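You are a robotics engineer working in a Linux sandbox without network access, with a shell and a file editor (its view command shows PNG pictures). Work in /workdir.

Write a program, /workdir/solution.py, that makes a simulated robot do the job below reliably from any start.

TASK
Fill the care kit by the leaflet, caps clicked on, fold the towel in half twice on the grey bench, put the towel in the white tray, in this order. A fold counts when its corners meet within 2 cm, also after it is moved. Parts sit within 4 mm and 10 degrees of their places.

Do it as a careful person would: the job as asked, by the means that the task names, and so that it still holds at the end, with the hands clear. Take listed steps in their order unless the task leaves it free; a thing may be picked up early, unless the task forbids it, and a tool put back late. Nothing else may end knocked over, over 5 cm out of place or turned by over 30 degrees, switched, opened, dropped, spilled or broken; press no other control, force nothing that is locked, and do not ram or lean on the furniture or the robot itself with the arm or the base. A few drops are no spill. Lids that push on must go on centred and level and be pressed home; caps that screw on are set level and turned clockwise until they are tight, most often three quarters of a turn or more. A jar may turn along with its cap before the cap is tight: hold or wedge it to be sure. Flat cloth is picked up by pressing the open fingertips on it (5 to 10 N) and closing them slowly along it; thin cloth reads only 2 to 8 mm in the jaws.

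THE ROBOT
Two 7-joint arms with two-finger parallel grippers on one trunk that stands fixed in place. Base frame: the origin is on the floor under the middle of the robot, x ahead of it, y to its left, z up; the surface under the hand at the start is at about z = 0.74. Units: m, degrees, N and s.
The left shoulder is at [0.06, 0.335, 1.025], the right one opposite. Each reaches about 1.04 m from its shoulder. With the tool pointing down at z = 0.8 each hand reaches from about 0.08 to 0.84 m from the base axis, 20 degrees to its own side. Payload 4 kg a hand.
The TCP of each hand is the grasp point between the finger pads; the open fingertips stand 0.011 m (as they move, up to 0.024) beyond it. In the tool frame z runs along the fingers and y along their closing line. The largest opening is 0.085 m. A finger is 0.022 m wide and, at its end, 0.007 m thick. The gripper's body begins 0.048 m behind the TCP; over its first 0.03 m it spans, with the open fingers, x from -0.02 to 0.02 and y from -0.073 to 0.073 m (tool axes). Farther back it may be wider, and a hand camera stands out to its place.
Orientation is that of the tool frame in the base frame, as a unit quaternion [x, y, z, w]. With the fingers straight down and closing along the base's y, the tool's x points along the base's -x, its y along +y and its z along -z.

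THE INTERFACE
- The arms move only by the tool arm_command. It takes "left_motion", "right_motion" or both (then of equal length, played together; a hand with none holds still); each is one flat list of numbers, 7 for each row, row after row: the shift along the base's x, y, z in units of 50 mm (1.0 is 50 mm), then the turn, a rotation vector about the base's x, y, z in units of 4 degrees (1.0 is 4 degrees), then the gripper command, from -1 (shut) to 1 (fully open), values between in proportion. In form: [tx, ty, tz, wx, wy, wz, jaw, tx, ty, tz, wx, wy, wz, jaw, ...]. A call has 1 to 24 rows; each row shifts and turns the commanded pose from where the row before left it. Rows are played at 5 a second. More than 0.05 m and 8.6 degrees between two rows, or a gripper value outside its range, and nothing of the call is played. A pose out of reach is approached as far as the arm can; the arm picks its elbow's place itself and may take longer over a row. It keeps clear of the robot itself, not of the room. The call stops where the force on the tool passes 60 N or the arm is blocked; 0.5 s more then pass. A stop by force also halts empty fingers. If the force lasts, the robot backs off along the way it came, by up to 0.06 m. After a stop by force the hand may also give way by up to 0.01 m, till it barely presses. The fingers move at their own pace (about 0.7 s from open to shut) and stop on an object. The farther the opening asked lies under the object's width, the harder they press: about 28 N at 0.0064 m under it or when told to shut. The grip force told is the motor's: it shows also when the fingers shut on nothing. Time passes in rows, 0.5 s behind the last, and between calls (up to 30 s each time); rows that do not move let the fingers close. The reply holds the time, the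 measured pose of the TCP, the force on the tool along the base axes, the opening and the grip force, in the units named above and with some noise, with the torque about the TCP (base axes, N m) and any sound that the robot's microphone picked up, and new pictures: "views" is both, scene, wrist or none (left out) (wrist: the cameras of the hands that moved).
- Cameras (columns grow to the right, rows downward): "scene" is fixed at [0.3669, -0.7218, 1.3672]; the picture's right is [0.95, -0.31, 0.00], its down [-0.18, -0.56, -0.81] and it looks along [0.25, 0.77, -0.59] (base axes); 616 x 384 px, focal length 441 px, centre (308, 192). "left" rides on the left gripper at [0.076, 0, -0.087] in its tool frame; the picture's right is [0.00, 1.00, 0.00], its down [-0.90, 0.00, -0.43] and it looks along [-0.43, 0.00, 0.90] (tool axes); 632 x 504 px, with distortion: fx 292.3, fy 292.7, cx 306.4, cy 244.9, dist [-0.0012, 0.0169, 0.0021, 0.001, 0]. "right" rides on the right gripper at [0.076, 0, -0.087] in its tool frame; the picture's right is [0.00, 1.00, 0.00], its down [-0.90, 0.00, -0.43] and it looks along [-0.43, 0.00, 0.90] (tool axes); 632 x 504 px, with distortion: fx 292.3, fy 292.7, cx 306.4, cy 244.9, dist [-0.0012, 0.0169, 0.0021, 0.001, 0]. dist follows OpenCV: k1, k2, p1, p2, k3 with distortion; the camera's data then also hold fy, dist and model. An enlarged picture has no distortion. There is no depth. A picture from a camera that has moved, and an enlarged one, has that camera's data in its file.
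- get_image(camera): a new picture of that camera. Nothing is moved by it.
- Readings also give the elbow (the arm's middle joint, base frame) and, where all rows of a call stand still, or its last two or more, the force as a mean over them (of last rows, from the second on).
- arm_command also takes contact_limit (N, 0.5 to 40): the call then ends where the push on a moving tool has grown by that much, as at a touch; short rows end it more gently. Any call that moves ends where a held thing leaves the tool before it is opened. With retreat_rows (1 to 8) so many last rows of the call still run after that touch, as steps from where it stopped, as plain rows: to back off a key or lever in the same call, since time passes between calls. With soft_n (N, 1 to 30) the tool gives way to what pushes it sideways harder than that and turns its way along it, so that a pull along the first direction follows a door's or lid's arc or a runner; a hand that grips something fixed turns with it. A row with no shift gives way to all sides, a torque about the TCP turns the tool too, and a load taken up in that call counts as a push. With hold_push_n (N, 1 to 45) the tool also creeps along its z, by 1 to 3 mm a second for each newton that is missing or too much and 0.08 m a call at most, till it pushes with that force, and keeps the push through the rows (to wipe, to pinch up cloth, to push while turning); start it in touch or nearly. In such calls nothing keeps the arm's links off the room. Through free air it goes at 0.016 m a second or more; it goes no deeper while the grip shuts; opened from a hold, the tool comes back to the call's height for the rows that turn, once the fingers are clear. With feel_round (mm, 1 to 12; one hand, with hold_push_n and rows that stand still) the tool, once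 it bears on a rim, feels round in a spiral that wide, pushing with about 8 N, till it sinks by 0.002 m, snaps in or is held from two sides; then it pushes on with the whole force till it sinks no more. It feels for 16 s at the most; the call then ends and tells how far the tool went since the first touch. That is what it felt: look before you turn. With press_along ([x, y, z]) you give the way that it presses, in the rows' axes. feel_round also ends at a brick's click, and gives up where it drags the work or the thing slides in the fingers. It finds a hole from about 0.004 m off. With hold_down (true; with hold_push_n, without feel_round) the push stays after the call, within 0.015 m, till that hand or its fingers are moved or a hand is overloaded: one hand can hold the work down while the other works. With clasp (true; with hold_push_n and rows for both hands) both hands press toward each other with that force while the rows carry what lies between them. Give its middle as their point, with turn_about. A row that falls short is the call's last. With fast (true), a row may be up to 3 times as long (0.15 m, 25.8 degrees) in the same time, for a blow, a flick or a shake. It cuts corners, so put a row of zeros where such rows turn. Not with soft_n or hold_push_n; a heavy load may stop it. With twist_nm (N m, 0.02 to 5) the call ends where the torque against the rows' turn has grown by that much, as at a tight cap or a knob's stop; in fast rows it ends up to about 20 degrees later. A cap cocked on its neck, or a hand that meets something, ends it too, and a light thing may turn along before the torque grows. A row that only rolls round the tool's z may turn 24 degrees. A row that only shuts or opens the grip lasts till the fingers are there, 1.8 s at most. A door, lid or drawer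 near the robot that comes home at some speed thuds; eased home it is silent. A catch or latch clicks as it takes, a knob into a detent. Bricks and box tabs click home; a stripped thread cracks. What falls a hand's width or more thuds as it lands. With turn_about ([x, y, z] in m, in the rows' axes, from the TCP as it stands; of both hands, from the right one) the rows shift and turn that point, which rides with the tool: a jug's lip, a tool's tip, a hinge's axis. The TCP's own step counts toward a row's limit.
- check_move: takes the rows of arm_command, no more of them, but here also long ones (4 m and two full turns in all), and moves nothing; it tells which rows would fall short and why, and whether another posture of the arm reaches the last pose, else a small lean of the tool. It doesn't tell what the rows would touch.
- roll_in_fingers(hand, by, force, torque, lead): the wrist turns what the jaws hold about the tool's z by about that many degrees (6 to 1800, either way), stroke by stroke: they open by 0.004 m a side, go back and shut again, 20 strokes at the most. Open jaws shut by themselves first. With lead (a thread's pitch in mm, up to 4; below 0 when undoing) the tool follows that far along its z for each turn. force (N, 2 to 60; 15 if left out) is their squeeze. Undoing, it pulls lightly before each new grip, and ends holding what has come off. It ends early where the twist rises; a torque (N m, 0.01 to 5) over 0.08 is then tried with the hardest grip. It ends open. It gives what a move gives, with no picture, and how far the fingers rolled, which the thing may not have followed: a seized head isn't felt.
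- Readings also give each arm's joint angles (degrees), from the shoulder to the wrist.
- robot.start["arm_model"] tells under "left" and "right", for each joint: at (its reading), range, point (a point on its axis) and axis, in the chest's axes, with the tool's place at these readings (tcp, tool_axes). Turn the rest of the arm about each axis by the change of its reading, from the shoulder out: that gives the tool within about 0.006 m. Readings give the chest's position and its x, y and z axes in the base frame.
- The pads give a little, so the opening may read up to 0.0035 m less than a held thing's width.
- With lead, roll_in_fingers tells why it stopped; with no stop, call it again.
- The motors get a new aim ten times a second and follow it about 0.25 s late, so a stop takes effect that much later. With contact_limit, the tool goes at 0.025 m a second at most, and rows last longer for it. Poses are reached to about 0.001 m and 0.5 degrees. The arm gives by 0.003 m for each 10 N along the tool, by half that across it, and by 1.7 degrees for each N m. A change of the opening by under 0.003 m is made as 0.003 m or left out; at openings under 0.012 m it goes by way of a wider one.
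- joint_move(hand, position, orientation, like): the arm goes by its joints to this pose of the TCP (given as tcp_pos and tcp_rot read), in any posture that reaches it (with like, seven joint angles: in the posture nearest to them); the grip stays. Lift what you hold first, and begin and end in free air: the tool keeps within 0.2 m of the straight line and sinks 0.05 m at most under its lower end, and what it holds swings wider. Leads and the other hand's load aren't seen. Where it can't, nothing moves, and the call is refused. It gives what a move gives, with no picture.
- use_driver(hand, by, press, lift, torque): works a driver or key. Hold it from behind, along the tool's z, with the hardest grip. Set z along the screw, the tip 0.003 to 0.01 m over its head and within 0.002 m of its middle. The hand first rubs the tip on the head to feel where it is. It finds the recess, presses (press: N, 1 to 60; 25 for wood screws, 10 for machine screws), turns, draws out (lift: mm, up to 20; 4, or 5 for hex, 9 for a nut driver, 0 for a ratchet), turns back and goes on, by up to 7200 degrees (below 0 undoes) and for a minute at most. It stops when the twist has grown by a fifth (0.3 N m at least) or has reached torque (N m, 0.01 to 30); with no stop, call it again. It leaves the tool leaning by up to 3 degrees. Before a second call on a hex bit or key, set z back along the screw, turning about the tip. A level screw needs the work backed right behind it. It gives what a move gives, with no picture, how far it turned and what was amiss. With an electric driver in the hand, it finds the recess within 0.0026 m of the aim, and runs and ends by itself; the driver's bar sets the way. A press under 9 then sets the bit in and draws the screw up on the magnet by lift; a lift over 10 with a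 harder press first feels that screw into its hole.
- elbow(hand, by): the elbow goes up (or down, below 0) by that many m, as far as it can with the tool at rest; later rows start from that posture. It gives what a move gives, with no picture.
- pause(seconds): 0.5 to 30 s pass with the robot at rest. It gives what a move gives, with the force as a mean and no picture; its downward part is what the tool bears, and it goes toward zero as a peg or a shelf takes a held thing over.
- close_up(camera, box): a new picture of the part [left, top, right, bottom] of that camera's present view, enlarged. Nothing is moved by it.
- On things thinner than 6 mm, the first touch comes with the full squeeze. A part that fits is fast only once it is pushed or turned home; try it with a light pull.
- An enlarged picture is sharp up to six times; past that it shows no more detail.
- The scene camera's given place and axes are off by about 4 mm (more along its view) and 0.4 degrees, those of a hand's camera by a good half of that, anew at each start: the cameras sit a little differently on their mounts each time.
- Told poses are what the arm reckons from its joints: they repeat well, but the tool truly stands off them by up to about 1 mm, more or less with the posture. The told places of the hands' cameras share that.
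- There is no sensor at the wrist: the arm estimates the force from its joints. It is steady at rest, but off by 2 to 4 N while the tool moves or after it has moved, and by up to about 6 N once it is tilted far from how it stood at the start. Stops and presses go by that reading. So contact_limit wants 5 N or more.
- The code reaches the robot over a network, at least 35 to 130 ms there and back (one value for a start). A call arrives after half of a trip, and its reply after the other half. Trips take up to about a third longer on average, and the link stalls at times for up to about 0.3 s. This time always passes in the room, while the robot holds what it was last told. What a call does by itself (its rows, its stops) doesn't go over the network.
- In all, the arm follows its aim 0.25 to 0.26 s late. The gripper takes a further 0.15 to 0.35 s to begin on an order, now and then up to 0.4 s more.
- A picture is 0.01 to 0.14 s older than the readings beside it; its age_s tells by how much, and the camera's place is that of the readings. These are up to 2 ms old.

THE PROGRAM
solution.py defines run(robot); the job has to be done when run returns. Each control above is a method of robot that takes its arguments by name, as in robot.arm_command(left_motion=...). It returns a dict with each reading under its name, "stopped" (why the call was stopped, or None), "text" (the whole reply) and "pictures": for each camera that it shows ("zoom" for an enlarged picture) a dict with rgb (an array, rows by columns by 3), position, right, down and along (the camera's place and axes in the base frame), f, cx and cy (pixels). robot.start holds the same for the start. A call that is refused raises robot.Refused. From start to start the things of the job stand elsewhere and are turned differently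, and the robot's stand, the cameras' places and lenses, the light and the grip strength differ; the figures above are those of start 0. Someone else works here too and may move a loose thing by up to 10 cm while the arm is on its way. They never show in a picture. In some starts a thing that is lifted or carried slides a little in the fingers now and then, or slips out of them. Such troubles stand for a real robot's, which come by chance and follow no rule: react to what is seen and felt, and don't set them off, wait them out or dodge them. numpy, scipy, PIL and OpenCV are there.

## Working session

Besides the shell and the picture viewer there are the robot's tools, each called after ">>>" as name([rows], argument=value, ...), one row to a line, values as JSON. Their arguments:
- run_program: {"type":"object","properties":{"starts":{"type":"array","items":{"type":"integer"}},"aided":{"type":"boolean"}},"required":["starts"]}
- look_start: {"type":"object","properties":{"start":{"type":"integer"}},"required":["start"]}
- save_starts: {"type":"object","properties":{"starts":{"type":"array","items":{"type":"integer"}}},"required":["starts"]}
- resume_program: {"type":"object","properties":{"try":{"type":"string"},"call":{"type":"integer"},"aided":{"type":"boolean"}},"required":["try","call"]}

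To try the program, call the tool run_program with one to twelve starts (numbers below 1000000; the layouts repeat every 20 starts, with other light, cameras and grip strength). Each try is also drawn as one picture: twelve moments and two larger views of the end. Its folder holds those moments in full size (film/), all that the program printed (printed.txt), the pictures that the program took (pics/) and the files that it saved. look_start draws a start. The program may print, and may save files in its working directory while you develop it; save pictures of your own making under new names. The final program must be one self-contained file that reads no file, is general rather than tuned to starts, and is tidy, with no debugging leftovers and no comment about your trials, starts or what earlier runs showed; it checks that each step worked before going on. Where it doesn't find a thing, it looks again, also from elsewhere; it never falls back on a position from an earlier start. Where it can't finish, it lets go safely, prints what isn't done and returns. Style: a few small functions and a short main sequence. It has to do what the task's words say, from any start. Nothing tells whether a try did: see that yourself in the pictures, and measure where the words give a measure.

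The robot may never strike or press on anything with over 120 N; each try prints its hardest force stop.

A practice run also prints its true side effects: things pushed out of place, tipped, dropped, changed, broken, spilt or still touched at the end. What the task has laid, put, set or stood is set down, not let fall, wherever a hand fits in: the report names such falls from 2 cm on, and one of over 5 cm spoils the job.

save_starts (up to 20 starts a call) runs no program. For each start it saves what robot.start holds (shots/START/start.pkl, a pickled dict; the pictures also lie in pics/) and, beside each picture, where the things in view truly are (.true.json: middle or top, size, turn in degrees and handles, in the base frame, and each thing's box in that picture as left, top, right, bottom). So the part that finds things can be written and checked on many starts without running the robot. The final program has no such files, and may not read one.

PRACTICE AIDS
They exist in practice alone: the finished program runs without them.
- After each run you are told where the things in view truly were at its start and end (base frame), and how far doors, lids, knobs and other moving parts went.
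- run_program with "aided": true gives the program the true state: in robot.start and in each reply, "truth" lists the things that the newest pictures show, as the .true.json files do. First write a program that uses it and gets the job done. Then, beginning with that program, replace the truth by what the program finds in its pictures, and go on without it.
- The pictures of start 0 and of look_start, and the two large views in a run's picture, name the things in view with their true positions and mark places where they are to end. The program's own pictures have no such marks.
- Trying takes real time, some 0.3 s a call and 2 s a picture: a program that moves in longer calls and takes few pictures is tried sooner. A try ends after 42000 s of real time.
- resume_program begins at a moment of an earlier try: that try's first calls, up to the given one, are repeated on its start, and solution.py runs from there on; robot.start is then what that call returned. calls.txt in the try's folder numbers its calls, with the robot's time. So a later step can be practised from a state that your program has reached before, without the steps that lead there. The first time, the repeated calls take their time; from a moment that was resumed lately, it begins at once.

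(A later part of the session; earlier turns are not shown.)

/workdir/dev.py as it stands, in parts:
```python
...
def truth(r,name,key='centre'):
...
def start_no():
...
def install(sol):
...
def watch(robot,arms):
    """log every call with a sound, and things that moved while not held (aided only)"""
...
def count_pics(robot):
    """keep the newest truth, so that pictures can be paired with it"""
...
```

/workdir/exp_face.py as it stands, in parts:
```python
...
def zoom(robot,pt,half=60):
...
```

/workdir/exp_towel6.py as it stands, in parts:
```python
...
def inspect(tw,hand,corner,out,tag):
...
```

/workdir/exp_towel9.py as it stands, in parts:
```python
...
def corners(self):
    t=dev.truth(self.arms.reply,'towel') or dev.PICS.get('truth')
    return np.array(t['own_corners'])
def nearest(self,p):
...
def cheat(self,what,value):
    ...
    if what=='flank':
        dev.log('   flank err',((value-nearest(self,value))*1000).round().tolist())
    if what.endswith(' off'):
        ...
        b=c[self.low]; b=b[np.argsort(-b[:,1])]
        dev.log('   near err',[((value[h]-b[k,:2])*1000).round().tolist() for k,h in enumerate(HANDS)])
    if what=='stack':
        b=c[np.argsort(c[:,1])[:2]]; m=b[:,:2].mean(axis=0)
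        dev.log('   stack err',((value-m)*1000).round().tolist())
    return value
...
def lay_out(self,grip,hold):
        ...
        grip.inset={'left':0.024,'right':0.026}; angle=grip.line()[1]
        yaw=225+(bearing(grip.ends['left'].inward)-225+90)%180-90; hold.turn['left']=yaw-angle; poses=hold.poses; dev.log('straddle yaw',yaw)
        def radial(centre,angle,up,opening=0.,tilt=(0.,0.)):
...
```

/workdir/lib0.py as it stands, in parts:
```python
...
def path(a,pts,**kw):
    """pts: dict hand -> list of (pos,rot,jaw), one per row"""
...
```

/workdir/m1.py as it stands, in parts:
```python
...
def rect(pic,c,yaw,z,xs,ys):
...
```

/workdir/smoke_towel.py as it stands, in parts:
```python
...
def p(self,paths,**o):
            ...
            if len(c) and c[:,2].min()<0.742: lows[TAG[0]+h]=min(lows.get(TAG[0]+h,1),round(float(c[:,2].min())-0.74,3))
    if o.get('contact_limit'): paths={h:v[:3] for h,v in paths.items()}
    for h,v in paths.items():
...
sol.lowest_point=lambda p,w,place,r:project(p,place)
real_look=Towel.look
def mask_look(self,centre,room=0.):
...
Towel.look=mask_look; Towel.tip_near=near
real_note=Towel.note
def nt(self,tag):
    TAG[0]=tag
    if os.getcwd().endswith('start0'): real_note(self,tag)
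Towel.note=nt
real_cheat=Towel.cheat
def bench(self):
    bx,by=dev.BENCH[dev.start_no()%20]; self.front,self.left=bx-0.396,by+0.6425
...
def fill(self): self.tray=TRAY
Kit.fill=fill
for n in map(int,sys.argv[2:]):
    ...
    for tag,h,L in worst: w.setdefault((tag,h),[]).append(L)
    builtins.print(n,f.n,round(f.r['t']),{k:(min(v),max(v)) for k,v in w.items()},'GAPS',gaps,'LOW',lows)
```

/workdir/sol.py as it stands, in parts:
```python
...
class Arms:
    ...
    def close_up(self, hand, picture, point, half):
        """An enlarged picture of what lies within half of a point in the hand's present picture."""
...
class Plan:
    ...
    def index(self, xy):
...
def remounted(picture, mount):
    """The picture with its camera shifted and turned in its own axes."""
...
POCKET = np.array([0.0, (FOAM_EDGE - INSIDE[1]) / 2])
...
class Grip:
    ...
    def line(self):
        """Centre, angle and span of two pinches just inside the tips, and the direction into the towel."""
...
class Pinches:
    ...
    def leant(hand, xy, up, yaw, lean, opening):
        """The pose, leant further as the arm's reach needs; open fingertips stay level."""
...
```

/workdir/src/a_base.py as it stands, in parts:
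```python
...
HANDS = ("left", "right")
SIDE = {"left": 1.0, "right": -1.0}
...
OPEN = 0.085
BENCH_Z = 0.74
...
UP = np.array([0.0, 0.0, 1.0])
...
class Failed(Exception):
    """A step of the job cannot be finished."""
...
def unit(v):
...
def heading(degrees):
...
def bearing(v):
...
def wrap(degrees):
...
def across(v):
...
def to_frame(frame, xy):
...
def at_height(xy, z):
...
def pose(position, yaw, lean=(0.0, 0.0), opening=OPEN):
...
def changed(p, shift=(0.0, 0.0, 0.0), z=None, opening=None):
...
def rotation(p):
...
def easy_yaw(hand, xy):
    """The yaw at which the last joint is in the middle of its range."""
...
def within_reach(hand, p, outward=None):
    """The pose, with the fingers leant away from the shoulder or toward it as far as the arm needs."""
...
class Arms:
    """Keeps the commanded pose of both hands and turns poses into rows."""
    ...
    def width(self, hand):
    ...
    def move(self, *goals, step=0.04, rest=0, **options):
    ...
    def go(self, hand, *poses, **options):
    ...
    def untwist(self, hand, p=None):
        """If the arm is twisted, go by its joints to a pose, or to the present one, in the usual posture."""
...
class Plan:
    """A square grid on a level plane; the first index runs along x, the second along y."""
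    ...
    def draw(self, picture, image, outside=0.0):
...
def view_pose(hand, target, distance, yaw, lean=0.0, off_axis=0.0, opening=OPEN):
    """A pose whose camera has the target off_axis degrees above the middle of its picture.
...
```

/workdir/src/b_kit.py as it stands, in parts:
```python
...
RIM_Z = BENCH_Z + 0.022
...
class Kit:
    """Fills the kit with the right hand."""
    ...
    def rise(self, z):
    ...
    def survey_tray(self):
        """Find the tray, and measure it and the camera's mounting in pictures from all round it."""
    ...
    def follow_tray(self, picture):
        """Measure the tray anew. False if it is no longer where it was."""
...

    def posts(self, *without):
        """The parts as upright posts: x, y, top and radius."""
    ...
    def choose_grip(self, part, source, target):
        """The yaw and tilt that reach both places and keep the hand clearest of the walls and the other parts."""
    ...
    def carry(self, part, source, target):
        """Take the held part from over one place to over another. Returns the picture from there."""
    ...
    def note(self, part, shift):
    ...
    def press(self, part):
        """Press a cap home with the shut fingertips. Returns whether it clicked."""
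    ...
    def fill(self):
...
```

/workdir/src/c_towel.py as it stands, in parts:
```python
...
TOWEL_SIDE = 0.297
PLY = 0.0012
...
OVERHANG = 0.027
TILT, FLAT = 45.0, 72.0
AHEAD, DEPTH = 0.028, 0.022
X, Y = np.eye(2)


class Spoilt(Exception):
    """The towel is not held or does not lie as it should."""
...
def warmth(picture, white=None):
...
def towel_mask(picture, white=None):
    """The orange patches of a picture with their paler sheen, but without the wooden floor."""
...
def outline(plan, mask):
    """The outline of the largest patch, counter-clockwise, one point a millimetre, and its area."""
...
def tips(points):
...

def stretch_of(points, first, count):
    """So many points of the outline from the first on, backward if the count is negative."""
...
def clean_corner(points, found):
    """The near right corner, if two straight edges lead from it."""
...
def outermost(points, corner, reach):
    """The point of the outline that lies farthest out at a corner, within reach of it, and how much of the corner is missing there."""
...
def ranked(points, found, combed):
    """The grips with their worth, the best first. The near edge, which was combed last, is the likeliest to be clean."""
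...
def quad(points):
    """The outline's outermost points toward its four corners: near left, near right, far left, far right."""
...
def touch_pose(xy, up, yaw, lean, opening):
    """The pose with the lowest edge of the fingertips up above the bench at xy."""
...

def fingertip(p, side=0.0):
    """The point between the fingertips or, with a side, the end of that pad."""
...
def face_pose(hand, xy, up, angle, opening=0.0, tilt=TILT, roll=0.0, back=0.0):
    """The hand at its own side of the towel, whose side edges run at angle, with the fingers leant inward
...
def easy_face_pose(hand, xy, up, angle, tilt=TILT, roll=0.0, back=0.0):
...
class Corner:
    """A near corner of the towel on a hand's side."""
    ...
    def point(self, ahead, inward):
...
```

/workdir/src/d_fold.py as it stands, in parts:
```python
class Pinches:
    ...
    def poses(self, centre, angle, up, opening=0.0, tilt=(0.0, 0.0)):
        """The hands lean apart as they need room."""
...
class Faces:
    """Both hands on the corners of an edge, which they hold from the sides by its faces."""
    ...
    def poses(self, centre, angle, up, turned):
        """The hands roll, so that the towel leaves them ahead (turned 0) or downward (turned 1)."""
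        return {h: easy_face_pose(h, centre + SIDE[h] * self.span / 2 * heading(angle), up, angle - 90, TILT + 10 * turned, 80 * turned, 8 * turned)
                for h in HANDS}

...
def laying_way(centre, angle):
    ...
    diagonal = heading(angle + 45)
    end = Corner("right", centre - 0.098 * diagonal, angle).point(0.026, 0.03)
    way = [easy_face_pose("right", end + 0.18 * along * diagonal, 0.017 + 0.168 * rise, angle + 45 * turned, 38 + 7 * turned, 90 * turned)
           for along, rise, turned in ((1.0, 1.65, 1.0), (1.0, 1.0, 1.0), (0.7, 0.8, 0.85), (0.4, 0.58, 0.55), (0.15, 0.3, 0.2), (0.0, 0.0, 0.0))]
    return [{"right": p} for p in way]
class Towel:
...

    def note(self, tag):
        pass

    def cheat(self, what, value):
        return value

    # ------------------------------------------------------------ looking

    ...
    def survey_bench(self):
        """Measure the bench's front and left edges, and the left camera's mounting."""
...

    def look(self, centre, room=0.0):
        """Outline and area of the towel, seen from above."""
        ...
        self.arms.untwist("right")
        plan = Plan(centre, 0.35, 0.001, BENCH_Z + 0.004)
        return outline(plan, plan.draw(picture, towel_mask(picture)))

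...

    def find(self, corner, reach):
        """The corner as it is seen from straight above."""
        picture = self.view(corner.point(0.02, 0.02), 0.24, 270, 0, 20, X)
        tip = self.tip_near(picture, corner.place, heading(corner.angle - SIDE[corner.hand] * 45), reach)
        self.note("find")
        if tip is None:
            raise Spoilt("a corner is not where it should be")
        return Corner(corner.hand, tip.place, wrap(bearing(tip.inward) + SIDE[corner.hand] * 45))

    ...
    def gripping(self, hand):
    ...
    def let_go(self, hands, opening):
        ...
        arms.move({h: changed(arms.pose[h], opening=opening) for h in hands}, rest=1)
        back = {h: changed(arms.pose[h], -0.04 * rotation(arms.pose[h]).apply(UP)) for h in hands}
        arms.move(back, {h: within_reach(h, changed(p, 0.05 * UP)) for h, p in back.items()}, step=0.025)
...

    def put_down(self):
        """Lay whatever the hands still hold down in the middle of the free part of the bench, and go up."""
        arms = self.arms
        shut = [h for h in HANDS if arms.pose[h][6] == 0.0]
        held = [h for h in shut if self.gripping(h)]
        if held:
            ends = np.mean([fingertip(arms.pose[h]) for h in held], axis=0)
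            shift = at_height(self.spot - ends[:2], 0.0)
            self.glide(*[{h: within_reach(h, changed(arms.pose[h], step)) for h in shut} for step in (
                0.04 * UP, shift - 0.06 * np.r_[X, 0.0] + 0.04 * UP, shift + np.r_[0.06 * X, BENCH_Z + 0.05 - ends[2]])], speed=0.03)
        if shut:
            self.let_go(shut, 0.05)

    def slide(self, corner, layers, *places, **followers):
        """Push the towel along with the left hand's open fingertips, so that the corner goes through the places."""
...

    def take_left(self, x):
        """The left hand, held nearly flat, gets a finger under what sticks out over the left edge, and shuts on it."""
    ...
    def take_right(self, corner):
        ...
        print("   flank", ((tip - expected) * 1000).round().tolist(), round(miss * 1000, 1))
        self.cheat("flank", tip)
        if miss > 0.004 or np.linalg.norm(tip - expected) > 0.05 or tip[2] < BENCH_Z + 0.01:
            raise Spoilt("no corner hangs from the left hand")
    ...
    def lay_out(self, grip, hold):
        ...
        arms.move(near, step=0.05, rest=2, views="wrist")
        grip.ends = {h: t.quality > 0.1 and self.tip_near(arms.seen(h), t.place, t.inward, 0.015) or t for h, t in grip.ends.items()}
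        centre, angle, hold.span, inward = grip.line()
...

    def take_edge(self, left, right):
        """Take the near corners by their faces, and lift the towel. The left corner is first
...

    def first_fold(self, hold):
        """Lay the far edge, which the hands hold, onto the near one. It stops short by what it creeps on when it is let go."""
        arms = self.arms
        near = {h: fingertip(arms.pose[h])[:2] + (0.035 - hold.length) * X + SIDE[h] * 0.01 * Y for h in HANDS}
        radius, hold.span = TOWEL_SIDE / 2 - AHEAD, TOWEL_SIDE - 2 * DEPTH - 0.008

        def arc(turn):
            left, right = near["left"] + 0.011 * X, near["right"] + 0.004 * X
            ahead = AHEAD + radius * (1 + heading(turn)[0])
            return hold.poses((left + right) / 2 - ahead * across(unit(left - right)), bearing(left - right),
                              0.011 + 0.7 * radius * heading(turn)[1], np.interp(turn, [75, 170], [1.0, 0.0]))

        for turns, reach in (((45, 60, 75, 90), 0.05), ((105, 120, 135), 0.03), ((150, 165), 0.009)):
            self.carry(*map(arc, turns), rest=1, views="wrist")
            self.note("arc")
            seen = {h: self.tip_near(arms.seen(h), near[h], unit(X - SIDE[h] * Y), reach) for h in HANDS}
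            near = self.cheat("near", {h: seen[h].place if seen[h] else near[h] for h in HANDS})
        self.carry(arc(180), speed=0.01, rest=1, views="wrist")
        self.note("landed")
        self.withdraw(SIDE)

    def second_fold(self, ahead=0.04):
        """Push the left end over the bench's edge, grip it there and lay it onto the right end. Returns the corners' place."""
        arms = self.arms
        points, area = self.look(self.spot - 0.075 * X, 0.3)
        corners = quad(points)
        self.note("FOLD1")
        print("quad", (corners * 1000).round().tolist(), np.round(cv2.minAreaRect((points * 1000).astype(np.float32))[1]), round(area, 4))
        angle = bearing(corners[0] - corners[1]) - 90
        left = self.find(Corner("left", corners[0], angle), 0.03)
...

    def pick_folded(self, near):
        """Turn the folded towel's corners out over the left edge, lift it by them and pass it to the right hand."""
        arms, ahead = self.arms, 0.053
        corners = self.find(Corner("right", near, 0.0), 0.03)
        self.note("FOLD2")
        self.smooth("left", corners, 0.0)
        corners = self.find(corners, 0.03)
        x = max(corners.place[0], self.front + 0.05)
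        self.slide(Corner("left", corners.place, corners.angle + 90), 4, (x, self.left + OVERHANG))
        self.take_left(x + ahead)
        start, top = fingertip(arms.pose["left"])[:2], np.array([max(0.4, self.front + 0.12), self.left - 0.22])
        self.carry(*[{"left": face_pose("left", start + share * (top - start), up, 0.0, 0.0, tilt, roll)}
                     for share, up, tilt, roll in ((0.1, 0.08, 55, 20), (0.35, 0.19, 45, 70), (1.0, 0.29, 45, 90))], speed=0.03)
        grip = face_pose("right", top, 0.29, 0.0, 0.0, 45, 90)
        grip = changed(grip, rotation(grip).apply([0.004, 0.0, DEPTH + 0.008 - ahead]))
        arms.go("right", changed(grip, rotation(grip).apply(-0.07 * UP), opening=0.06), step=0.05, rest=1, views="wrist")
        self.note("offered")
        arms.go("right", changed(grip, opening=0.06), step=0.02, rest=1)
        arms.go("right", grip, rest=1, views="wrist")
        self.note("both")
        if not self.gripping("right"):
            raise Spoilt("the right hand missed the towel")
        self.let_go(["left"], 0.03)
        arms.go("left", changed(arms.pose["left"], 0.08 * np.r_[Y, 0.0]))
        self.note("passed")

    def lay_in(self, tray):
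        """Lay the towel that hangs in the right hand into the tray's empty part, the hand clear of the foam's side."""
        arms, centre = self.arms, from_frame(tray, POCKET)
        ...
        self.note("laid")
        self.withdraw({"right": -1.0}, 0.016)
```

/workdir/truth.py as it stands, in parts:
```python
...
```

```bash
cd /workdir; grep -n -A22 "def first_fold" old_src8/*.py | cut -d- -f3- | head -40; grep -n -B2 -A14 "def first_fold\|arc" exp_towel8.py | head -60
```

```text
old_src8/d_fold.py:371:    def first_fold(self, hold, height=0.85):
        """Lay the far edge, which the hands hold, onto the near one."""
        arms = self.arms
        near = {h: fingertip(arms.pose[h])[:2] + (0.035 - hold.length) * X + SIDE[h] * 0.01 * Y for h in HANDS}
        radius, hold.span = TOWEL_SIDE / 2 - AHEAD, TOWEL_SIDE - 2 * DEPTH - 0.005

        def arc(turn):
            line = near["left"] - near["right"]
            ahead = AHEAD + radius * (1 + heading(turn)[0])
            return hold.poses((near["left"] + near["right"]) / 2 - ahead * across(unit(line)), bearing(line),
                              0.011 + height * radius * heading(turn)[1], np.interp(turn, [75, 170], [1.0, 0.0]))

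        for turns, reach in (((45, 60, 75, 90), 0.05), ((105, 120, 135), 0.03), ((150, 165), 0.02)):
            self.carry(*map(arc, turns), rest=1, views="wrist")
            self.note("arc")
            seen = {h: self.tip_near(arms.seen(h), near[h], unit(X - SIDE[h] * Y), reach) for h in HANDS}
            near = self.cheat("near", {h: seen[h].place if seen[h] else near[h] for h in HANDS})
        self.carry(arc(180), speed=0.01, rest=1, views="wrist")
        self.note("landed")
        self.withdraw(SIDE)

    def second_fold(self, ahead=0.04):
        """Push the left end over the bench's edge, grip it there and lay it onto the right end. Returns the corners' place."""
36-SHOTS={'flank':('left',['right','left']),'round':('right',['right']),'rightgrip':('right',[]),'under':('left',['left']),'gripped':('left',['left']),
37-       'held':('right',['left','right']),'landed':('right',['left','right']),'over':('left',['left']),'offered':('left',['right','left']),'both':('left',['right']),
38:       'overtray':('right',[]),'laid':('right',[]),'off':(None,[]),'find':(None,[]),'arc':(None,[]),'arc2':(None,[]),'drawn':('right',[]),'passed':('right',[])}
39-def note(self,tag):
40-    dev.note(self,tag)
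41-    if tag not in SHOTS: return
42-    arms=self.arms; who,cams=SHOTS[tag]; pics={h:p for h,p in (arms.reply.get('pictures') or {}).items() if h in HANDS}; zoom={}
43-    point=fingertip(arms.pose[who]) if who else corners(self).mean(axis=0)
44-    if who or tag=='off':
45-        zoom['scene']=arms.close_up('scene',arms.robot.start['pictures']['scene'],point-0.02*UP,0.16 if who else 0.2)
46-    for h in cams:
47-        if h in pics:
48-            k=nearest(self,fingertip(arms.pose[h]) if tag not in('flank','offered') else point-0.05*UP)
49-            zoom[h]=arms.close_up(h,arms.seen(h),k,0.055)
50:    if tag in('arc','arc2','find','off'):
51-        for h in pics:
52-            c=corners(self); c=c[c[:,2]<0.775]
53-            if not len(c): continue
54-            ref=fingertip(arms.pose[h])
55:            if tag=='arc2': k=c[c[:,1].argmin()]
56:            elif tag=='arc': k=c[(c[:,1]*SIDE[h]).argmax()]
57-            else: k=c[np.linalg.norm(project(arms.seen(h),c)-[316,150],axis=1).argmin()] if tag=='find' else c[np.linalg.norm(c-ref,axis=1).argmin()]
58-            zoom[h]=arms.close_up(h,arms.seen(h),k,0.05)
59-    n=len(glob.glob('snap_*.pkl'))
60-    pickle.dump(dict(tag=tag,t=arms.reply['t'],wide={h:remounted(p,arms.mount[h]) for h,p in pics.items()},zoom=zoom,corners=corners(self),pose={h:p.copy() for h,p in arms.pose.items()}),open(f'snap_{n:02d}_{tag}.pkl','wb'))
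61-Towel.note=note
62-def run(robot):
63-    arms=Arms(robot); s=dev.start_no(); dev.watch(robot,arms); dev.count_pics(robot); arms.mount['scene']=np.zeros(6)
64-    bx,by=dev.BENCH[s%20]; no=STARTS.index(s) if s in STARTS else 0
65-    kit=Kit(arms); tw=Towel(arms)
66-    try:
67-        if KIT:
68-            sol.print=lambda *a:None; kit.fill(); sol.print=dev.log
69-        dev.log('KIT done',arms.reply['t'])
70-        tw.survey_bench(); t0=arms.reply['t']
```

```bash
cd /workdir; cp -r src old_src10; python3 - <<'E'
import re
s=open('src/d_fold.py').read()
def rep(a,b,n=1):
    global s
    assert s.count(a)>=1,a
    s=s.replace(a,b) if n==0 else s.replace(a,b,n)
def cut(name,new):
    """replace a method of Towel"""
    global s
    m=re.search(r'    def '+name+r'\(self.*?(?=\n    def |\n    # -----|\Z)',s,re.S); assert m,name
    s=s[:m.start()]+(new.strip('\n')+'\n' if new else '')+s[m.end()+(0 if new else 1):]
rep('''        return {h: easy_face_pose(h, centre + SIDE[h] * self.span / 2 * heading(angle), up, angle - 90, TILT + 10 * turned, 80 * turned, 8 * turned)
                for h in HANDS}''','''        tilt = TILT + np.interp(turned, [0.0, 1.0, 1.5], [0, 10, -5])
        return {h: easy_face_pose(h, centre + SIDE[h] * self.span / 2 * heading(angle), up, angle - 90, tilt, 80 * turned, 8 * turned)
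                for h in HANDS}''')
rep('leaves them ahead (turned 0) or downward (turned 1)','leaves them ahead (turned 0), downward (1) or backward (2)')
rep('''.point(0.026, 0.03)
    way = [easy_face_pose("right", end + 0.18 * along * diagonal, 0.017 + 0.168 * rise''','''.point(*STACK_GRIP)
    way = [easy_face_pose("right", end + 0.158 * along * diagonal, 0.017 + 0.147 * rise''')
rep('((1.0, 1.65, 1.0)','((1.0, 1.8, 1.0)')
rep('''    def note(self, tag):
        pass

    def cheat(self, what, value):
        return value

''','')
rep('''    def look(self, centre, room=0.0):''','''    def shape(self, picture, centre, half):
        """Outline and area of the towel round a place. Beyond the bench's edges, the floor is of a warm colour too."""
        plan = Plan(centre, half, 0.001, BENCH_Z + 0.003)
        on_bench = (plan.points[..., 0] > self.front + 0.003) & (plan.points[..., 1] < self.left - 0.003)
        return outline(plan, plan.draw(picture, warmth(picture)) > np.where(on_bench, 0.45, 0.85))

    def shape_below(self, place, distance):
        """The towel's outline round a place, seen from straight above."""
        points = self.shape(self.view(place, distance, 270, 0, 20, X), place, 0.7 * distance)[0]
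        self.note("find")
        if points is None:
            raise Spoilt("the towel is not where it should be")
        return points

    def look(self, centre, room=0.0):''')
rep('''        plan = Plan(centre, 0.35, 0.001, BENCH_Z + 0.004)
        return outline(plan, plan.draw(picture, towel_mask(picture)))''','''        return self.shape(picture, centre, 0.35)''')
cut('tip_near','')
cut('find','''
    def find(self, corner, reach):
        """The corner as it is seen from straight above."""
        tip = tip_near(self.shape_below(corner.point(0.02, 0.02), 0.24), corner.place, heading(corner.angle - SIDE[corner.hand] * 45), reach)
        if tip is None:
            raise Spoilt("a corner is not where it should be")
        return Corner(corner.hand, tip.place, wrap(bearing(tip.inward) + SIDE[corner.hand] * 45))
''')
cut('withdraw','''
    def withdraw(self, uppers, way=0.035, rise=0.003):
        """Lift the upper fingers, which are on these sides, and draw the lower ones out from under the towel."""
        arms = self.arms
        self.sweep({h: arms.pose[h] for h in uppers}, 0.018, {h: -side for h, side in uppers.items()})
        back = {h: changed(arms.pose[h], at_height(-way * unit(arms.pose[h][4:6]), rise)) for h in uppers}
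        arms.move(back, step=0.012)
        arms.move({h: changed(p, 0.08 * UP) for h, p in back.items()}, rest=1)
        self.note("off")
''')
cut('put_down','''
    def put_down(self):
        """Let go of the towel, in the middle of the free part of the bench if the hands hold it up, and go up."""
        arms = self.arms
        shut = [h for h in HANDS if arms.pose[h][6] == 0.0]
        ends = [fingertip(arms.pose[h]) for h in shut if self.gripping(h)]
        if any(end[2] > BENCH_Z + 0.04 for end in ends):
            middle = np.mean(ends, axis=0)
            shift = at_height(self.spot - middle[:2], 0.0)
            self.glide(*[{h: within_reach(h, changed(arms.pose[h], step)) for h in shut} for step in (
                0.04 * UP, shift - 0.06 * np.r_[X, 0.0] + 0.04 * UP, shift + np.r_[0.06 * X, BENCH_Z + 0.05 - middle[2]])], speed=0.03)
        if shut:
            self.let_go(shut, 0.05)
''')
cut('slide','''
    def push(self, stops, force):
        """Set the left hand's open fingertips on the towel and take it through the stops, each a dict of poses by hand."""
        arms, start = self.arms, stops[0]["left"]
        arms.go("left", changed(start, 0.1 * UP), step=0.05)
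        arms.untwist("left")
        sunk = self.press({"left": start}, force)["left"][:3] - start[:3]
        self.glide(*[dict(stop, left=changed(stop["left"], sunk)) for stop in stops], speed=0.015)
        arms.go("left", changed(stops[-1]["left"], 0.02 * UP), changed(stops[-1]["left"], 0.08 * UP), step=0.03)
        self.note("slid")
''')
cut('smooth','')
cut('take_left','''
    def take_left(self, x, layers):
        """The left hand, held nearly flat, gets a finger under what sticks out over the left edge, and shuts on it.
        If that is not as thick as so many layers, it lets go again. Returns whether it holds them."""
        arms, low = self.arms, -0.026 - 0.0035 * layers

        def under(out, up, tilt=FLAT):
            return face_pose("left", np.array([x, self.left + out]), up, 0.0, 0.07, tilt)

        arms.go("left", under(0.05, 0.09, 40), under(0.065, 0.03), under(0.055, low), step=0.04)
        arms.go("left", under(LIP, low), under(LIP, 0.001), step=0.012, rest=1)
        self.note("under")
        self.sweep({"left": arms.pose["left"]}, 0.0, {"left": -1.0})
        arms.go("left", arms.pose["left"], rest=1)
        self.note("gripped")
        if THICKNESS[layers][0] < arms.width("left") < THICKNESS[layers][1]:
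            return True
        self.sweep({"left": arms.pose["left"]}, 0.03, {"left": -1.0})
        arms.go("left", under(0.06, -0.01), under(0.065, 0.03), under(0.05, 0.09, 40), step=0.025)
        return False

    def take_layers(self, corner, layers, overhang, ahead):
        """Push a corner of the folded towel out over the left edge, turned to be its near left one, and take all layers there.
        Returns the corner's place."""
        for more in (0.0, 0.007):
            end = Corner("left", np.array([max(corner.place[0], self.front + 0.05), self.left + overhang + more]), 0.0)
            yaw = 270 if corner.angle < 45 else 90
            self.push([{"left": pad_pose(c.point(0.06, 0.055), layers, c.angle, yaw)} for c in (corner, end)], 6.0)
            if self.take_left(end.place[0] + ahead, layers):
                return end.place
            corner = end
        raise Spoilt("the left hand did not get all layers")
''')
rep('''        self.cheat("flank", tip)
''','''        self.note("tip", tip)
''')
rep('''t.quality > 0.1 and self.tip_near(arms.seen(h), t.place, t.inward, 0.015) or t for h, t in grip.ends.items()}''',
    '''t.quality > 0.1 and tip_near(self.shape(arms.seen(h), t.place, 0.16)[0], t.place, t.inward, 0.015) or t
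                     for h, t in grip.ends.items()}''')
cut('spread','''
    def spread(self):
        """Lay the towel out till its near right corner is clean. Returns that corner."""
        best, stalled, combed = 0.0, 0, False
        for _ in range(4):
            points, area = self.locate()
            self.note(f"look area {area:.4f}")
            best, stalled = max(best, area), 0 if area > best + 0.003 or area > 0.078 else stalled + 1
            found = [t for t in tips(points) if t.place[0] > self.front + 0.003 and t.place[1] < self.left - 0.003]
            print([((t.place * 1000).round().tolist(), round(t.angle), round(float(t.quality), 2)) for t in found if t.angle < 125])
            corner = clean_corner(points, found)
            if corner and area > 0.052:
                return corner
            try:
                self.lay_out(*self.choose_grip(ranked(points, found, combed), stalled // 2 % 2))
                combed = True
            except Spoilt as trouble:
                print("SPOILT", trouble)
                self.put_down()
                combed = False
        raise Failed("the towel could not be spread out")
''')
cut('locate','''
    def locate(self):
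        """The towel's outline and area from right above it. It is looked for where it is laid out, then round about."""
        for place in self.spot + [(0.0, -0.02), (0.0, -0.25), (0.2, 0.0), (-0.15, 0.0)]:
            points, area = self.look(place)
            if area > 0.004:
                middle = points.mean(axis=0)
                return self.look(middle) if np.linalg.norm(middle - place) > 0.08 else (points, area)
        raise Failed("the towel was not found on the bench")
''')
cut('take_edge','''
    def bring_out(self):
        """While the right hand holds the near right corner, push the left end far out over the bench's edge, where a hem unrolls,
        draw it back and wipe the near edge taut. Returns the x of that edge if the left corner then sticks out as it should."""
        here, x = self.arms.pose["right"], max(0.31, self.front + 0.06)
        held = fingertip(here)[:2]
        points = self.shape_below(held + [0.03, 0.19], 0.33)
        end = points[(points @ (X - Y)).argmin()]
        angle = np.clip(bearing(end - held + AHEAD * X) - 90, -25, 25)
        pad = Corner("left", end, angle).point(0.06, 0.085)
        offset = to_frame(np.r_[held, angle], pad)
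        print("   end", (end * 1000).round().tolist(), round(angle), (offset * 1000).round().tolist())
        if offset[1] < 0.085:
            raise Spoilt("the near edge is too short")
        out, back = [{"right": easy_face_pose("right", place, 0.022, 0.0), "left": pad_pose(place + offset, 1)} for place in
                     np.array([(x + AHEAD, self.left - 0.015 - offset[1]), (x + AHEAD, self.left + OVERHANG + DEPTH - TOWEL_SIDE)])]
        wiped = dict(back, left=pad_pose(np.array([x + AHEAD + offset[0] + 0.014, self.left + 0.004]), 1))
        self.push([{"right": here, "left": pad_pose(pad, 1, angle)}, out, back, wiped], 5.0)
        points = self.shape_below(np.array([x + 0.02, self.left - 0.01]), 0.24)
        edge = points[np.abs(points[:, 1] - self.left + 0.012) < 0.008, 0].min(initial=9.0)
        overhang = points[np.abs(points[:, 0] - edge - AHEAD) < 0.008, 1].max(initial=-9.0) - self.left
        print("   edge", round(edge - x, 3), "overhang", round(overhang, 3))
        return edge if 0.012 < overhang < 0.04 and abs(edge - x) < 0.04 else None

    def take_edge(self, right):
        """Take the near corners by their faces, the right one first, and lift the towel."""
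        arms, hold = self.arms, Faces()
        self.take_right(self.find(right, 0.03))
        self.note("right off")
        for _ in range(3):
            x = self.bring_out()
            if x and self.take_left(x + AHEAD, 1):
                break
        else:
            raise Spoilt("the left corner does not come out")
        self.note("left off")
        ends = [fingertip(arms.pose[h])[:2] for h in HANDS]
        centre, angle, top = np.mean(ends, axis=0), bearing(ends[0] - ends[1]), np.array([self.front + 0.08, self.spot[1]])
        self.carry({h: changed(arms.pose[h], 0.015 * UP) for h in HANDS}, hold.poses(centre, angle, 0.04, 0.0))
        self.note("held")
        self.carry(*[hold.poses(centre + share * (top - centre), angle + share * (90 - angle), up, turned)
                     for share, up, turned in ((0.3, 0.16, 0.8), (1.0, hold.length + 0.047, 1.0))], speed=0.04)
        return hold
''')
cut('first_fold','''
    def first_fold(self, hold):
        """Draw the towel onto the bench and lay its far edge, which the hands hold, onto the near one. If its corners
        are not clean, it is laid back. The hands stop short by what the corners creep on when they are let go."""
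        arms, radius = self.arms, TOWEL_SIDE / 2 - AHEAD
        self.comb(hold)
        near = {h: fingertip(arms.pose[h])[:2] + (0.045 - hold.length) * X + SIDE[h] * 0.02 * Y for h in HANDS}
        uneven = (hold.span + 0.005 + 2 * DEPTH - TOWEL_SIDE) / 2

        def arc(turn):
            left, right = near["left"] + 0.01 * X, near["right"] + 0.001 * X
            along, ahead = unit(left - right), AHEAD + radius * (1 + heading(turn)[0])
            return hold.poses((left + right) / 2 - ahead * across(along) + uneven * along, bearing(along),
                              0.011 + 0.7 * radius * heading(turn)[1], np.interp(turn, [8, 45, 75, 170], [1.5, 1.0, 1.0, 0.0]))

        for turns, reach in (((45, 60, 75, 90, 105), 0.09), ((120, 140), 0.04)):
            self.carry(*map(arc, turns), rest=1, views="wrist")
            self.note("arc")
            seen = {h: outermost(self.shape(arms.seen(h), near[h], 0.16)[0], Corner(h, near[h], 0.0), reach) for h in HANDS}
            near = {h: place for h, (place, _) in seen.items()}
            self.note("near", seen)
        if max(gap for _, gap in seen.values()) > 0.013 or not 0.272 < np.linalg.norm(near["left"] - near["right"]) < 0.31 \\
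                or abs(uneven) > 0.008:
            self.carry(*map(arc, (120, 90, 60, 45, 25, 8)), speed=0.03)
            raise Spoilt("the corners are not clean")
        self.carry(arc(155), arc(168), arc(180), speed=0.012, rest=1)
        self.note("landed")
        self.withdraw(SIDE)
''')
cut('second_fold','''
    def second_fold(self, ahead=0.032):
        """Push the left end over the bench's edge, grip it there and lay it onto the right end. Returns the corners' place."""
        arms = self.arms
        points, area = self.look(self.spot - 0.075 * X, 0.3)
        corners = quad(points)
        self.note("FOLD1")
        print("quad", (corners * 1000).round().tolist(), np.round(cv2.minAreaRect((points * 1000).astype(np.float32))[1]), round(area, 4))
        angle = bearing(corners[0] - corners[1]) - 90
        end = self.take_layers(Corner("left", self.find(Corner("left", corners[0], angle), 0.03).place, angle), 2, OVERHANG, ahead)
        self.note("left off")
        start, near = fingertip(arms.pose["left"])[:2], end - (TOWEL_SIDE - 0.008) * Y

        def arc(turn):
            angle = bearing(end - near) - 90
            goal = Corner("right", near, angle).point(ahead, end[1] - start[1])
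            return {"left": face_pose("left", start + (goal - start) * (1 - heading(turn)[0]) / 2, 0.014 + 0.105 * heading(turn)[1],
                                      angle * turn / 180, 0.0, np.clip(90 - turn, -40, FLAT))}

        for turns, reach in ((range(15, 106, 15), 0.06), ((120, 135, 150), 0.03)):
            self.carry(*map(arc, turns), rest=1, views="wrist")
            self.note("arc2")
            seen = tip_near(self.shape(arms.seen("left"), near, 0.16)[0], near, unit(X + Y), reach)
            near = seen.place + [0.002, 0.003] if seen else near
            self.note("stack", near)
        self.carry(arc(165), arc(180), speed=0.012, rest=1)
        self.note("over")
        self.withdraw({"left": -1.0})
        return near
''')
cut('pick_folded','''
    def pick_folded(self, near):
        """Turn the folded towel's corners out over the left edge, and take them with the left hand."""
        corners = self.find(Corner("right", near, 0.0), 0.03)
        self.note("FOLD2")
        self.take_layers(Corner("left", corners.place, corners.angle + 90), 4, 0.037, AHEAD)
        self.note("left off")

    def hand_over(self):
        """Lift the folded towel, and pass it to the right hand, which takes it just below the left one."""
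        arms = self.arms
        start, top = fingertip(arms.pose["left"])[:2], np.array([max(0.4, self.front + 0.12), self.left - 0.22])
        self.carry(*[{"left": face_pose("left", start + share * (top - start), up, 0.0, 0.0, tilt, roll)}
                     for share, up, tilt, roll in ((0.0, 0.02, FLAT, 0), (0.1, 0.08, 60, 20), (0.35, 0.19, 45, 70), (1.0, 0.29, 45, 90))], speed=0.03)
        grip = face_pose("right", top, 0.29, 0.0, 0.0, 45, 90)
        grip = changed(grip, rotation(grip).apply([0.017, 0.0, STACK_GRIP[1] - AHEAD]))
        arms.go("right", changed(grip, rotation(grip).apply(-0.07 * UP), opening=0.07), step=0.05)
        self.note("offered")
        arms.go("right", changed(grip, opening=0.07), step=0.02, rest=1)
        arms.go("right", grip, rest=1)
        self.note("both")
        if arms.width("right") < THICKNESS[4][0]:
            self.let_go(["right"], 0.07)
            raise Spoilt("the right hand did not get all layers")
        self.let_go(["left"], 0.03)
        arms.go("left", changed(arms.pose["left"], 0.08 * np.r_[Y, 0.0]))
        self.note("passed")
''')
rep('self.withdraw({"right": -1.0}, 0.016)','self.withdraw({"right": -1.0}, 0.045, 0.01)')
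rep('changed(arms.pose[h], -0.04 * rotation(arms.pose[h]).apply(UP))','changed(arms.pose[h], -0.05 * rotation(arms.pose[h]).apply(UP))')
open('src/d_fold.py','w').write(s)

s=open('src/c_towel.py').read()
rep('''AHEAD, DEPTH = 0.028, 0.022
''','''AHEAD, DEPTH = 0.028, 0.022
LIP = 0.003
STACK_GRIP = (0.051, 0.036)
THICKNESS = {1: (0.0008, 0.00215), 2: (0.0021, 0.006), 4: (0.0036, 0.009)}
''')
rep('''def stretch_of(''','''def tip_near(points, place, inward, reach):
    """The outermost tip of an outline near a place, or None."""
    found = [t for t in tips(points) if t.inward @ inward > 0.7 and np.linalg.norm(t.place - place) < reach]
    print("   corner", [((t.place * 1000).round().tolist(), round(t.angle), round(float(t.quality), 2)) for t in found])
    return min(found, key=lambda t: t.place @ inward, default=None)


def stretch_of(''')
rep('''def fingertip(p''','''def pad_pose(xy, layers, angle=0.0, yaw=270):
    """The left hand with its open fingertips one behind the other on so many layers of a towel whose side edges run at angle."""
    return within_reach("left", touch_pose(xy, layers * PLY, yaw + angle, (0.0, 0.0), OPEN), heading(angle))


def fingertip(p''')
open('src/c_towel.py','w').write(s)

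s=open('src/b_kit.py').read()
rep('''    def posts(self''','''    def locate_tray(self):
        """Where the tray stands now. The hand comes back to where it waits."""
        waiting = self.arms.pose[self.hand]
        view = view_pose(self.hand, at_height(self.tray, RIM_Z), 0.36, easy_yaw(self.hand, self.tray), -4, 16)
        if not self.follow_tray(self.look(view, step=0.05)):
            self.survey_tray()
            self.rise(waiting[2])
        self.go(waiting, step=0.05)
        return self.tray

    def posts(self''')
open('src/b_kit.py','w').write(s)
E
cat > src/e_main.py <<'E'


# ---------------------------------------------------------------- the job

def fold_and_stow(towel, kit, undone):
    """Fold the towel twice and lay it in the tray. What goes wrong is put down and begun anew."""
    towel.survey_bench()
    for _ in range(4):
        undone[:] = STEPS[1:]
        try:
            towel.first_fold(towel.take_edge(towel.spread()))
            towel.pick_folded(towel.second_fold())
            undone.pop(0)
            tray = kit.locate_tray()
            towel.hand_over()
            towel.lay_in(tray)
            return undone.clear()
        except Spoilt as trouble:
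            print("Beginning anew:", trouble)
            towel.put_down()
    raise Failed("the towel went wrong again and again")


def run(robot):
    arms = Arms(robot)
    kit, towel, undone = Kit(arms), Towel(arms), list(STEPS)
    try:
        kit.fill()
        fold_and_stow(towel, kit, undone)
    except (Failed, robot.Refused) as why:
        print(f"Not done: {', '.join(undone)} ({why}).")
E
sed -i 's/^FELL_SHORT = .*/&\nSTEPS = ("fill the kit", "fold the towel twice", "put the towel in the tray")/' src/a_base.py
./build.sh; cat build.sh; grep -n "gripped" runs/04[57]_start*/log.txt | sed -E 's/(runs.04._start[0-9]+).*\|l .* w([0-9.]+) \|r.*/\1 \2/' | awk '{a[$1]=a[$1]" "$2} END{for(k in a) print k,a[k]}' | sort
```

```text
#!/bin/sh
cd /workdir; cat src/[a-z]_*.py > sol.py
runs/045_start40  1.5 2.9 4.0
runs/045_start41  2.4 2.9 4.5
runs/045_start42  1.9 10.3 4.6
runs/045_start43  2.0 2.5 4.0
runs/045_start50  2.3
runs/045_start53  1.9 2.9 3.2
runs/045_start57  1.7 2.4 4.1
runs/045_start58  0.0
runs/045_start67  1.5 2.3 4.2
runs/045_start72  2.4
runs/047_start60  1.9 2.8 2.5
runs/047_start63  1.9 2.3 4.2
runs/047_start68  1.9 2.6 3.2
runs/047_start70  0.0
runs/047_start71  0.0
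runs/047_start73  0.0
```

```bash
cd /workdir; cat > exp_towel10.py <<'E'
import sys; sys.path.insert(0,'/workdir')
import os, sol, dev, json, pickle, glob
from sol import *
dev.install(sol)
CFG={}
def corners(self):
    t=dev.truth(self.arms.reply,'towel') or dev.PICS.get('truth')
    return np.array(t['own_corners'])
def nearest(self,p):
    c=corners(self); return c[np.linalg.norm(c-p,axis=1).argmin()]
def in_tool(p,c): return rotation(p).inv().apply(c-fingertip(p))
mm=lambda v:(np.asarray(v)*1000).round().astype(int).tolist()
# tag: (hand whose fingertips the scene camera enlarges, hand cameras to enlarge)
SHOTS={'shut':(None,[]),'lifted':('left',[]),'flank':(None,[]),'under':(None,[]),'gripped':('left',[]),'FOLD1':(None,[]),'FOLD2':(None,['left']),'slid':('left',[]),
       'landed':('right',[]),'over':('left',[]),'offered':('left',[]),'both':('left',[]),'look':(None,[]),'END':(None,['right']),
       'overtray':(None,[]),'laid':('right',[]),'off':(None,[]),'find':(None,[]),'arc':(None,[]),'arc2':(None,[]),'drawn':(None,[]),'passed':('right',[])}
def note(self,tag,value=None):
    arms=self.arms; c=corners(self); arms.mount['scene']=np.zeros(6); CFG['towel']=self
    if tag=='tip': return dev.log('   flank err',mm(value-nearest(self,value)))
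    if tag.endswith(' off'):
        p=arms.pose[tag.split()[0]]; d=np.linalg.norm(c-fingertip(p),axis=1)
        return dev.log('   ',tag,[mm(in_tool(p,k)) for k in c[d<max(0.075,d.min()+1e-6)]])
    if tag=='near':
        b=c[np.argsort(c[:,2])[:2]]; b=b[np.argsort(-b[:,1])]
        return dev.log('   near err',[(mm(value[h][0]-b[k,:2]),'z',mm(b[k,2]-0.74),'gap',mm(value[h][1])) for k,h in enumerate(HANDS)],mm(np.linalg.norm(value['left'][0]-value['right'][0])))
    if tag=='stack':
        return dev.log('   stack err',[mm(value-k[:2]) for k in c[np.argsort(c[:,1])[:2]]])
    dev.note(self,tag); tag=tag.split()[0]
    if tag=='look':
        CFG.setdefault('t0',arms.reply['t'])
        if arms.reply['t']-CFG['t0']>LIMIT: raise Failed('dev time limit')
    if tag not in SHOTS: return
    who,cams=SHOTS[tag]; pics={h:p for h,p in (arms.reply.get('pictures') or {}).items() if h in HANDS}; zoom={}
    point=fingertip(arms.pose[who]) if who else c.mean(axis=0)
    if who or tag=='off':
        zoom['scene']=arms.close_up('scene',arms.robot.start['pictures']['scene'],point-0.02*UP,0.13 if who else 0.18)
    for h in cams:
        if h in pics: zoom[h]=arms.close_up(h,arms.seen(h),c.mean(axis=0),0.04)
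    n=len(glob.glob('snap_*.pkl'))
    pickle.dump(dict(tag=tag,t=arms.reply['t'],wide={h:remounted(p,arms.mount[h]) for h,p in pics.items()},zoom=zoom,corners=c,pose={h:p.copy() for h,p in arms.pose.items()}),open(f'snap_{n:02d}_{tag}.pkl','wb'))
Towel.note=note
real_lay_out=Towel.lay_out
def lay_out(self,grip,hold):
    CFG['passes']+=1
    if CFG['passes']==1 and CFG['v']=='B':
        grip.inset={'left':0.024,'right':0.026}; angle=grip.line()[1]
        yaw=225+(bearing(grip.ends['left'].inward)-225+90)%180-90; hold.turn['left']=yaw-angle; poses=hold.poses; dev.log('straddle yaw',yaw)
        def radial(centre,angle,up,opening=0.,tilt=(0.,0.)):
            d=poses(centre,angle,up,opening,tilt); lean=0 if opening else tilt-np.clip((0.19-hold.span)*160,0,15)*heading(angle)
            d['left']=hold.leant('left',hold.point('left',centre,angle),up,angle+hold.turn['left'],lean+np.zeros(2),0.056 if opening else 0.); return d
        hold.poses=radial; hold.room=0.2
    hold.span=grip.line()[2]
    real_lay_out(self,grip,hold)
Towel.lay_out=lay_out
real_survey=Towel.survey_bench
def survey_bench(self):
    dev.log('KIT done',self.arms.reply['t'],CFG['v']); real_survey(self)
Towel.survey_bench=survey_bench
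real_lay_in=Towel.lay_in
def lay_in(self,tray):
    real_lay_in(self,tray); arms=self.arms; c=corners(self).mean(axis=0)
    arms.go('right',changed(arms.pose['right'],z=BENCH_Z+0.17))
    arms.go('right',within_reach('right',view_pose('right',at_height(c,BENCH_Z),0.28,arms.pose['right'][3],0,20)),rest=1,views='wrist')
    self.note('END'); dev.log('in tray',mm(to_frame(tray,corners(self))-POCKET))
Towel.lay_in=lay_in
def run(robot):
    s=dev.start_no(); dev.watch(robot,None); dev.count_pics(robot); CFG.clear(); CFG.update(v=STARTS.get(s,os.environ.get('V','B')),passes=0)
    sol.run(robot)
LIMIT=170
STARTS={100:'A',108:'A',110:'A',103:'A',107:'A',115:'A',101:'B',105:'B',111:'B',112:'B',106:'B',119:'B'}
E
python3 - <<'E'
s=open('/workdir/smoke_towel.py').read()
a=s.index('real_look=Towel.look'); b=s.index('real_note=Towel.note')
s=s[:a]+'''def rect(lo,hi):
    lo,hi=np.array(lo),np.array(hi); plan=Plan((lo+hi)/2,0.3,0.001,0.74); return outline(plan,((plan.points[...,:2]>lo)&(plan.points[...,:2]<hi)).all(axis=-1).astype(float))
def shape(self,picture,centre,half):
    import inspect
    fn=[f.function for f in inspect.stack()[1:5]]; x=self.spot[0]-0.136; y=self.spot[1]
    if 'locate' in fn:
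        self.k=getattr(self,'k',0)+1
        return rect(self.spot-[0.1,0.12],self.spot+[0.1,0.12]) if self.k==1 else rect((x,y-0.148),(x+0.28,y+0.12))
    if 'bring_out' in fn:
        x0=max(0.31,self.front+0.06)
        return rect((x,y-0.148),(x+0.28,y+0.12)) if half>0.2 else rect((x0,self.left-0.27),(x0+0.29,self.left+0.027))
    if 'pick_folded' in fn: return rect((x,self.left-0.265),(x+0.148,self.left-0.117))
    if 'second_fold' in fn: return rect((x,y-0.148),(x+0.148,y+0.148)) if ('look' in fn or 'find' in fn) else rect((x,self.left-0.265),(x+0.148,self.left-0.117))
    return rect((x,y-0.148),(x+0.28,y+0.148))
Towel.shape=shape
for k in THICKNESS: THICKNESS[k]=(0,1)
'''+s[b:]
s=s.replace("def nt(self,tag):","def nt(self,tag,value=None):").replace("real_note(self,tag)","real_note(self,tag,value)").replace("real_cheat=Towel.cheat\n","")
s=s.replace("Kit.fill=fill","Kit.fill=fill; Kit.follow_tray=lambda s,p:True")
s=s.replace("if o.get('contact_limit'): paths={h:v[:3] for h,v in paths.items()}","if o.get('contact_limit')==5: paths={h:v[:1] for h,v in paths.items()}")
s=s.replace("'LOW',lows)","'LOW',lows,TAG)")
open('/workdir/smoke_towel.py','w').write(s)
E
python3 smoke_towel.py exp_towel10 0 10 7 8 18; tail -50 /tmp/fake_start0/log.txt | cut -c1-150 | grep -v "^      \["
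```

```text
0 96 210 {} GAPS {'look area 0.0471': 0.035, 'pressed': 0.034, 'shut': 0.031, 'lifted': 0.032, 'drawn': 0.035, 'rightgrip': 0.037, 'offered': 0.007, 'both': 0.01} LOW {'look area 0.0471l': -0.003, 'look area 0.0471r': -0.004, 'pressedl': -0.007, 'pressedr': -0.007, 'shutl': -0.002, 'shutr': -0.002, 'findl': -0.006, 'FOLD2l': 0.0} ['END']
10 98 217 {} GAPS {'rightgrip': 0.037, 'offered': 0.007, 'both': 0.01} LOW {'look area 0.0471l': -0.003, 'look area 0.0471r': -0.004, 'pressedl': -0.007, 'pressedr': -0.007, 'shutl': -0.002, 'shutr': -0.002, 'findl': -0.006, 'FOLD2l': 0.0} ['END']
7 98 217 {('laid', 'right'): (0.723, 0.734), ('off', 'right'): (0.723, 0.74)} GAPS {'rightgrip': 0.037, 'offered': 0.007, 'both': 0.01} LOW {'look area 0.0471l': -0.003, 'look area 0.0471r': -0.004, 'pressedl': -0.007, 'pressedr': -0.007, 'shutl': -0.002, 'shutr': -0.002, 'findl': -0.006, 'FOLD2l': 0.0} ['END']
8 98 214 {} GAPS {'look area 0.0473': 0.035, 'pressed': 0.034, 'shut': 0.031, 'lifted': 0.032, 'drawn': 0.032, 'rightgrip': 0.037, 'offered': 0.007, 'both': 0.01} LOW {'look area 0.0473l': -0.003, 'look area 0.0473r': -0.004, 'pressedl': -0.007, 'pressedr': -0.007, 'shutl': -0.002, 'shutr': -0.002, 'findl': -0.006, 'FOLD2l': 0.0} ['END']
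18 98 216 {('laid', 'right'): (0.725, 0.741), ('off', 'right'): (0.724, 0.747)} GAPS {'look area 0.0471': 0.035, 'pressed': 0.034, 'shut': 0.031, 'lifted': 0.032, 'drawn': 0.032, 'rightgrip': 0.037, 'offered': 0.007, 'both': 0.01} LOW {'look area 0.0471l': -0.003, 'look area 0.0471r': -0.004, 'pressedl': -0.007, 'pressedr': -0.007, 'shutl': -0.002, 'shutr': -0.002, 'findl': -0.006, 'FOLD2l': 0.0} ['END']
find       t117.7 real1 stop=None |l [0.421, 0.31, 0.892] F[0.0, 0.0, 0.0] w85.0 |r [0.48, -0.55, 1.02] F[0.0, 0.0, 0.0] w85.0
   corner [([400.0, 383.0], 90, 1.0)]
slid       t124.4 real1 stop=None |l [0.462, 0.378, 0.834] F[0.0, 0.0, 0.0] w85.0 |r [0.48, -0.55, 1.02] F[0.0, 0.0, 0.0] w85.0
under      t131.6 real1 stop=None |l [0.434, 0.414, 0.779] F[0.0, 0.0, 0.0] w70.0 |r [0.48, -0.55, 1.02] F[0.0, 0.0, 0.0] w85.0
gripped    t135.6 real1 stop=None |l [0.434, 0.432, 0.748] F[0.0, 0.0, 0.0] w1.6 |r [0.48, -0.55, 1.02] F[0.0, 0.0, 0.0] w85.0
    left off [[95, 70, 216]]
arc2       t139.7 real1 stop=None |l [0.434, 0.251, 0.879] F[0.0, 0.0, 0.0] w1.6 |r [0.48, -0.55, 1.02] F[0.0, 0.0, 0.0] w85.0
   corner [([401.0, 142.0], 90, 1.0)]
   stack err [[-149, 51], [-292, 49]]
arc2       t142.2 real1 stop=None |l [0.434, 0.169, 0.825] F[0.0, 0.0, 0.0] w1.6 |r [0.48, -0.55, 1.02] F[0.0, 0.0, 0.0] w85.0
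   corner [([401.0, 142.0], 90, 1.0)]
   stack err [[-149, 51], [-292, 49]]
over       t144.5 real1 stop=None |l [0.434, 0.153, 0.772] F[0.0, 0.0, 0.0] w1.6 |r [0.48, -0.55, 1.02] F[0.0, 0.0, 0.0] w85.0
off        t148.2 real1 stop=None |l [0.434, 0.124, 0.861] F[0.0, 0.0, 0.0] w18.0 |r [0.48, -0.55, 1.02] F[0.0, 0.0, 0.0] w85.0
find       t152.1 real1 stop=None |l [0.422, 0.111, 0.892] F[0.0, 0.0, 0.0] w85.0 |r [0.48, -0.55, 1.02] F[0.0, 0.0, 0.0] w85.0
   corner [([401.0, 142.0], 90, 1.0)]
FOLD2      t152.1 real1 stop=None |l [0.422, 0.111, 0.892] F[0.0, 0.0, 0.0] w85.0 |r [0.48, -0.55, 1.02] F[0.0, 0.0, 0.0] w85.0
slid       t162.4 real1 stop=None |l [0.462, 0.388, 0.836] F[0.0, 0.0, 0.0] w85.0 |r [0.48, -0.55, 1.02] F[0.0, 0.0, 0.0] w85.0
under      t169.8 real1 stop=None |l [0.43, 0.414, 0.779] F[0.0, 0.0, 0.0] w70.0 |r [0.48, -0.55, 1.02] F[0.0, 0.0, 0.0] w85.0
gripped    t173.8 real1 stop=None |l [0.43, 0.432, 0.748] F[0.0, 0.0, 0.0] w1.6 |r [0.48, -0.55, 1.02] F[0.0, 0.0, 0.0] w85.0
    left off [[99, 70, 216]]
offered    t187.2 real1 stop=None |l [0.472, 0.203, 1.047] F[0.0, 0.0, 0.0] w1.6 |r [0.472, 0.114, 1.079] F[0.0, 0.0, 0.0] w70.0
both       t189.6 real1 stop=None |l [0.472, 0.203, 1.047] F[0.0, 0.0, 0.0] w1.6 |r [0.472, 0.163, 1.03] F[0.0, 0.0, 0.0] w1.6
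passed     t192.7 real1 stop=None |l [0.472, 0.319, 1.132] F[0.0, 0.0, 0.0] w30.0 |r [0.472, 0.163, 1.03] F[0.0, 0.0, 0.0] w1.6
ways [np.float64(0.33), np.float64(0.26), np.float64(0.38)]
overtray   t197.4 real1 stop=None |l [0.472, 0.319, 1.132] F[0.0, 0.0, 0.0] w30.0 |r [0.622, -0.287, 1.039] F[0.0, 0.0, 0.0] w1.6
laid       t202.7 real1 stop=None |l [0.472, 0.319, 1.132] F[0.0, 0.0, 0.0] w30.0 |r [0.544, -0.138, 0.776] F[0.0, 0.0, 0.0] w1.6
off        t206.6 real1 stop=None |l [0.472, 0.319, 1.132] F[0.0, 0.0, 0.0] w30.0 |r [0.507, -0.128, 0.872] F[0.0, 0.0, 0.0] w18.0
END        t209.8 real1 stop=None |l [0.472, 0.319, 1.132] F[0.0, 0.0, 0.0] w30.0 |r [0.628, 0.191, 0.932] F[0.0, 0.0, 0.0] w85.0
in tray [[-38, -282], [2, -383], [145, -323], [100, -243]]
```

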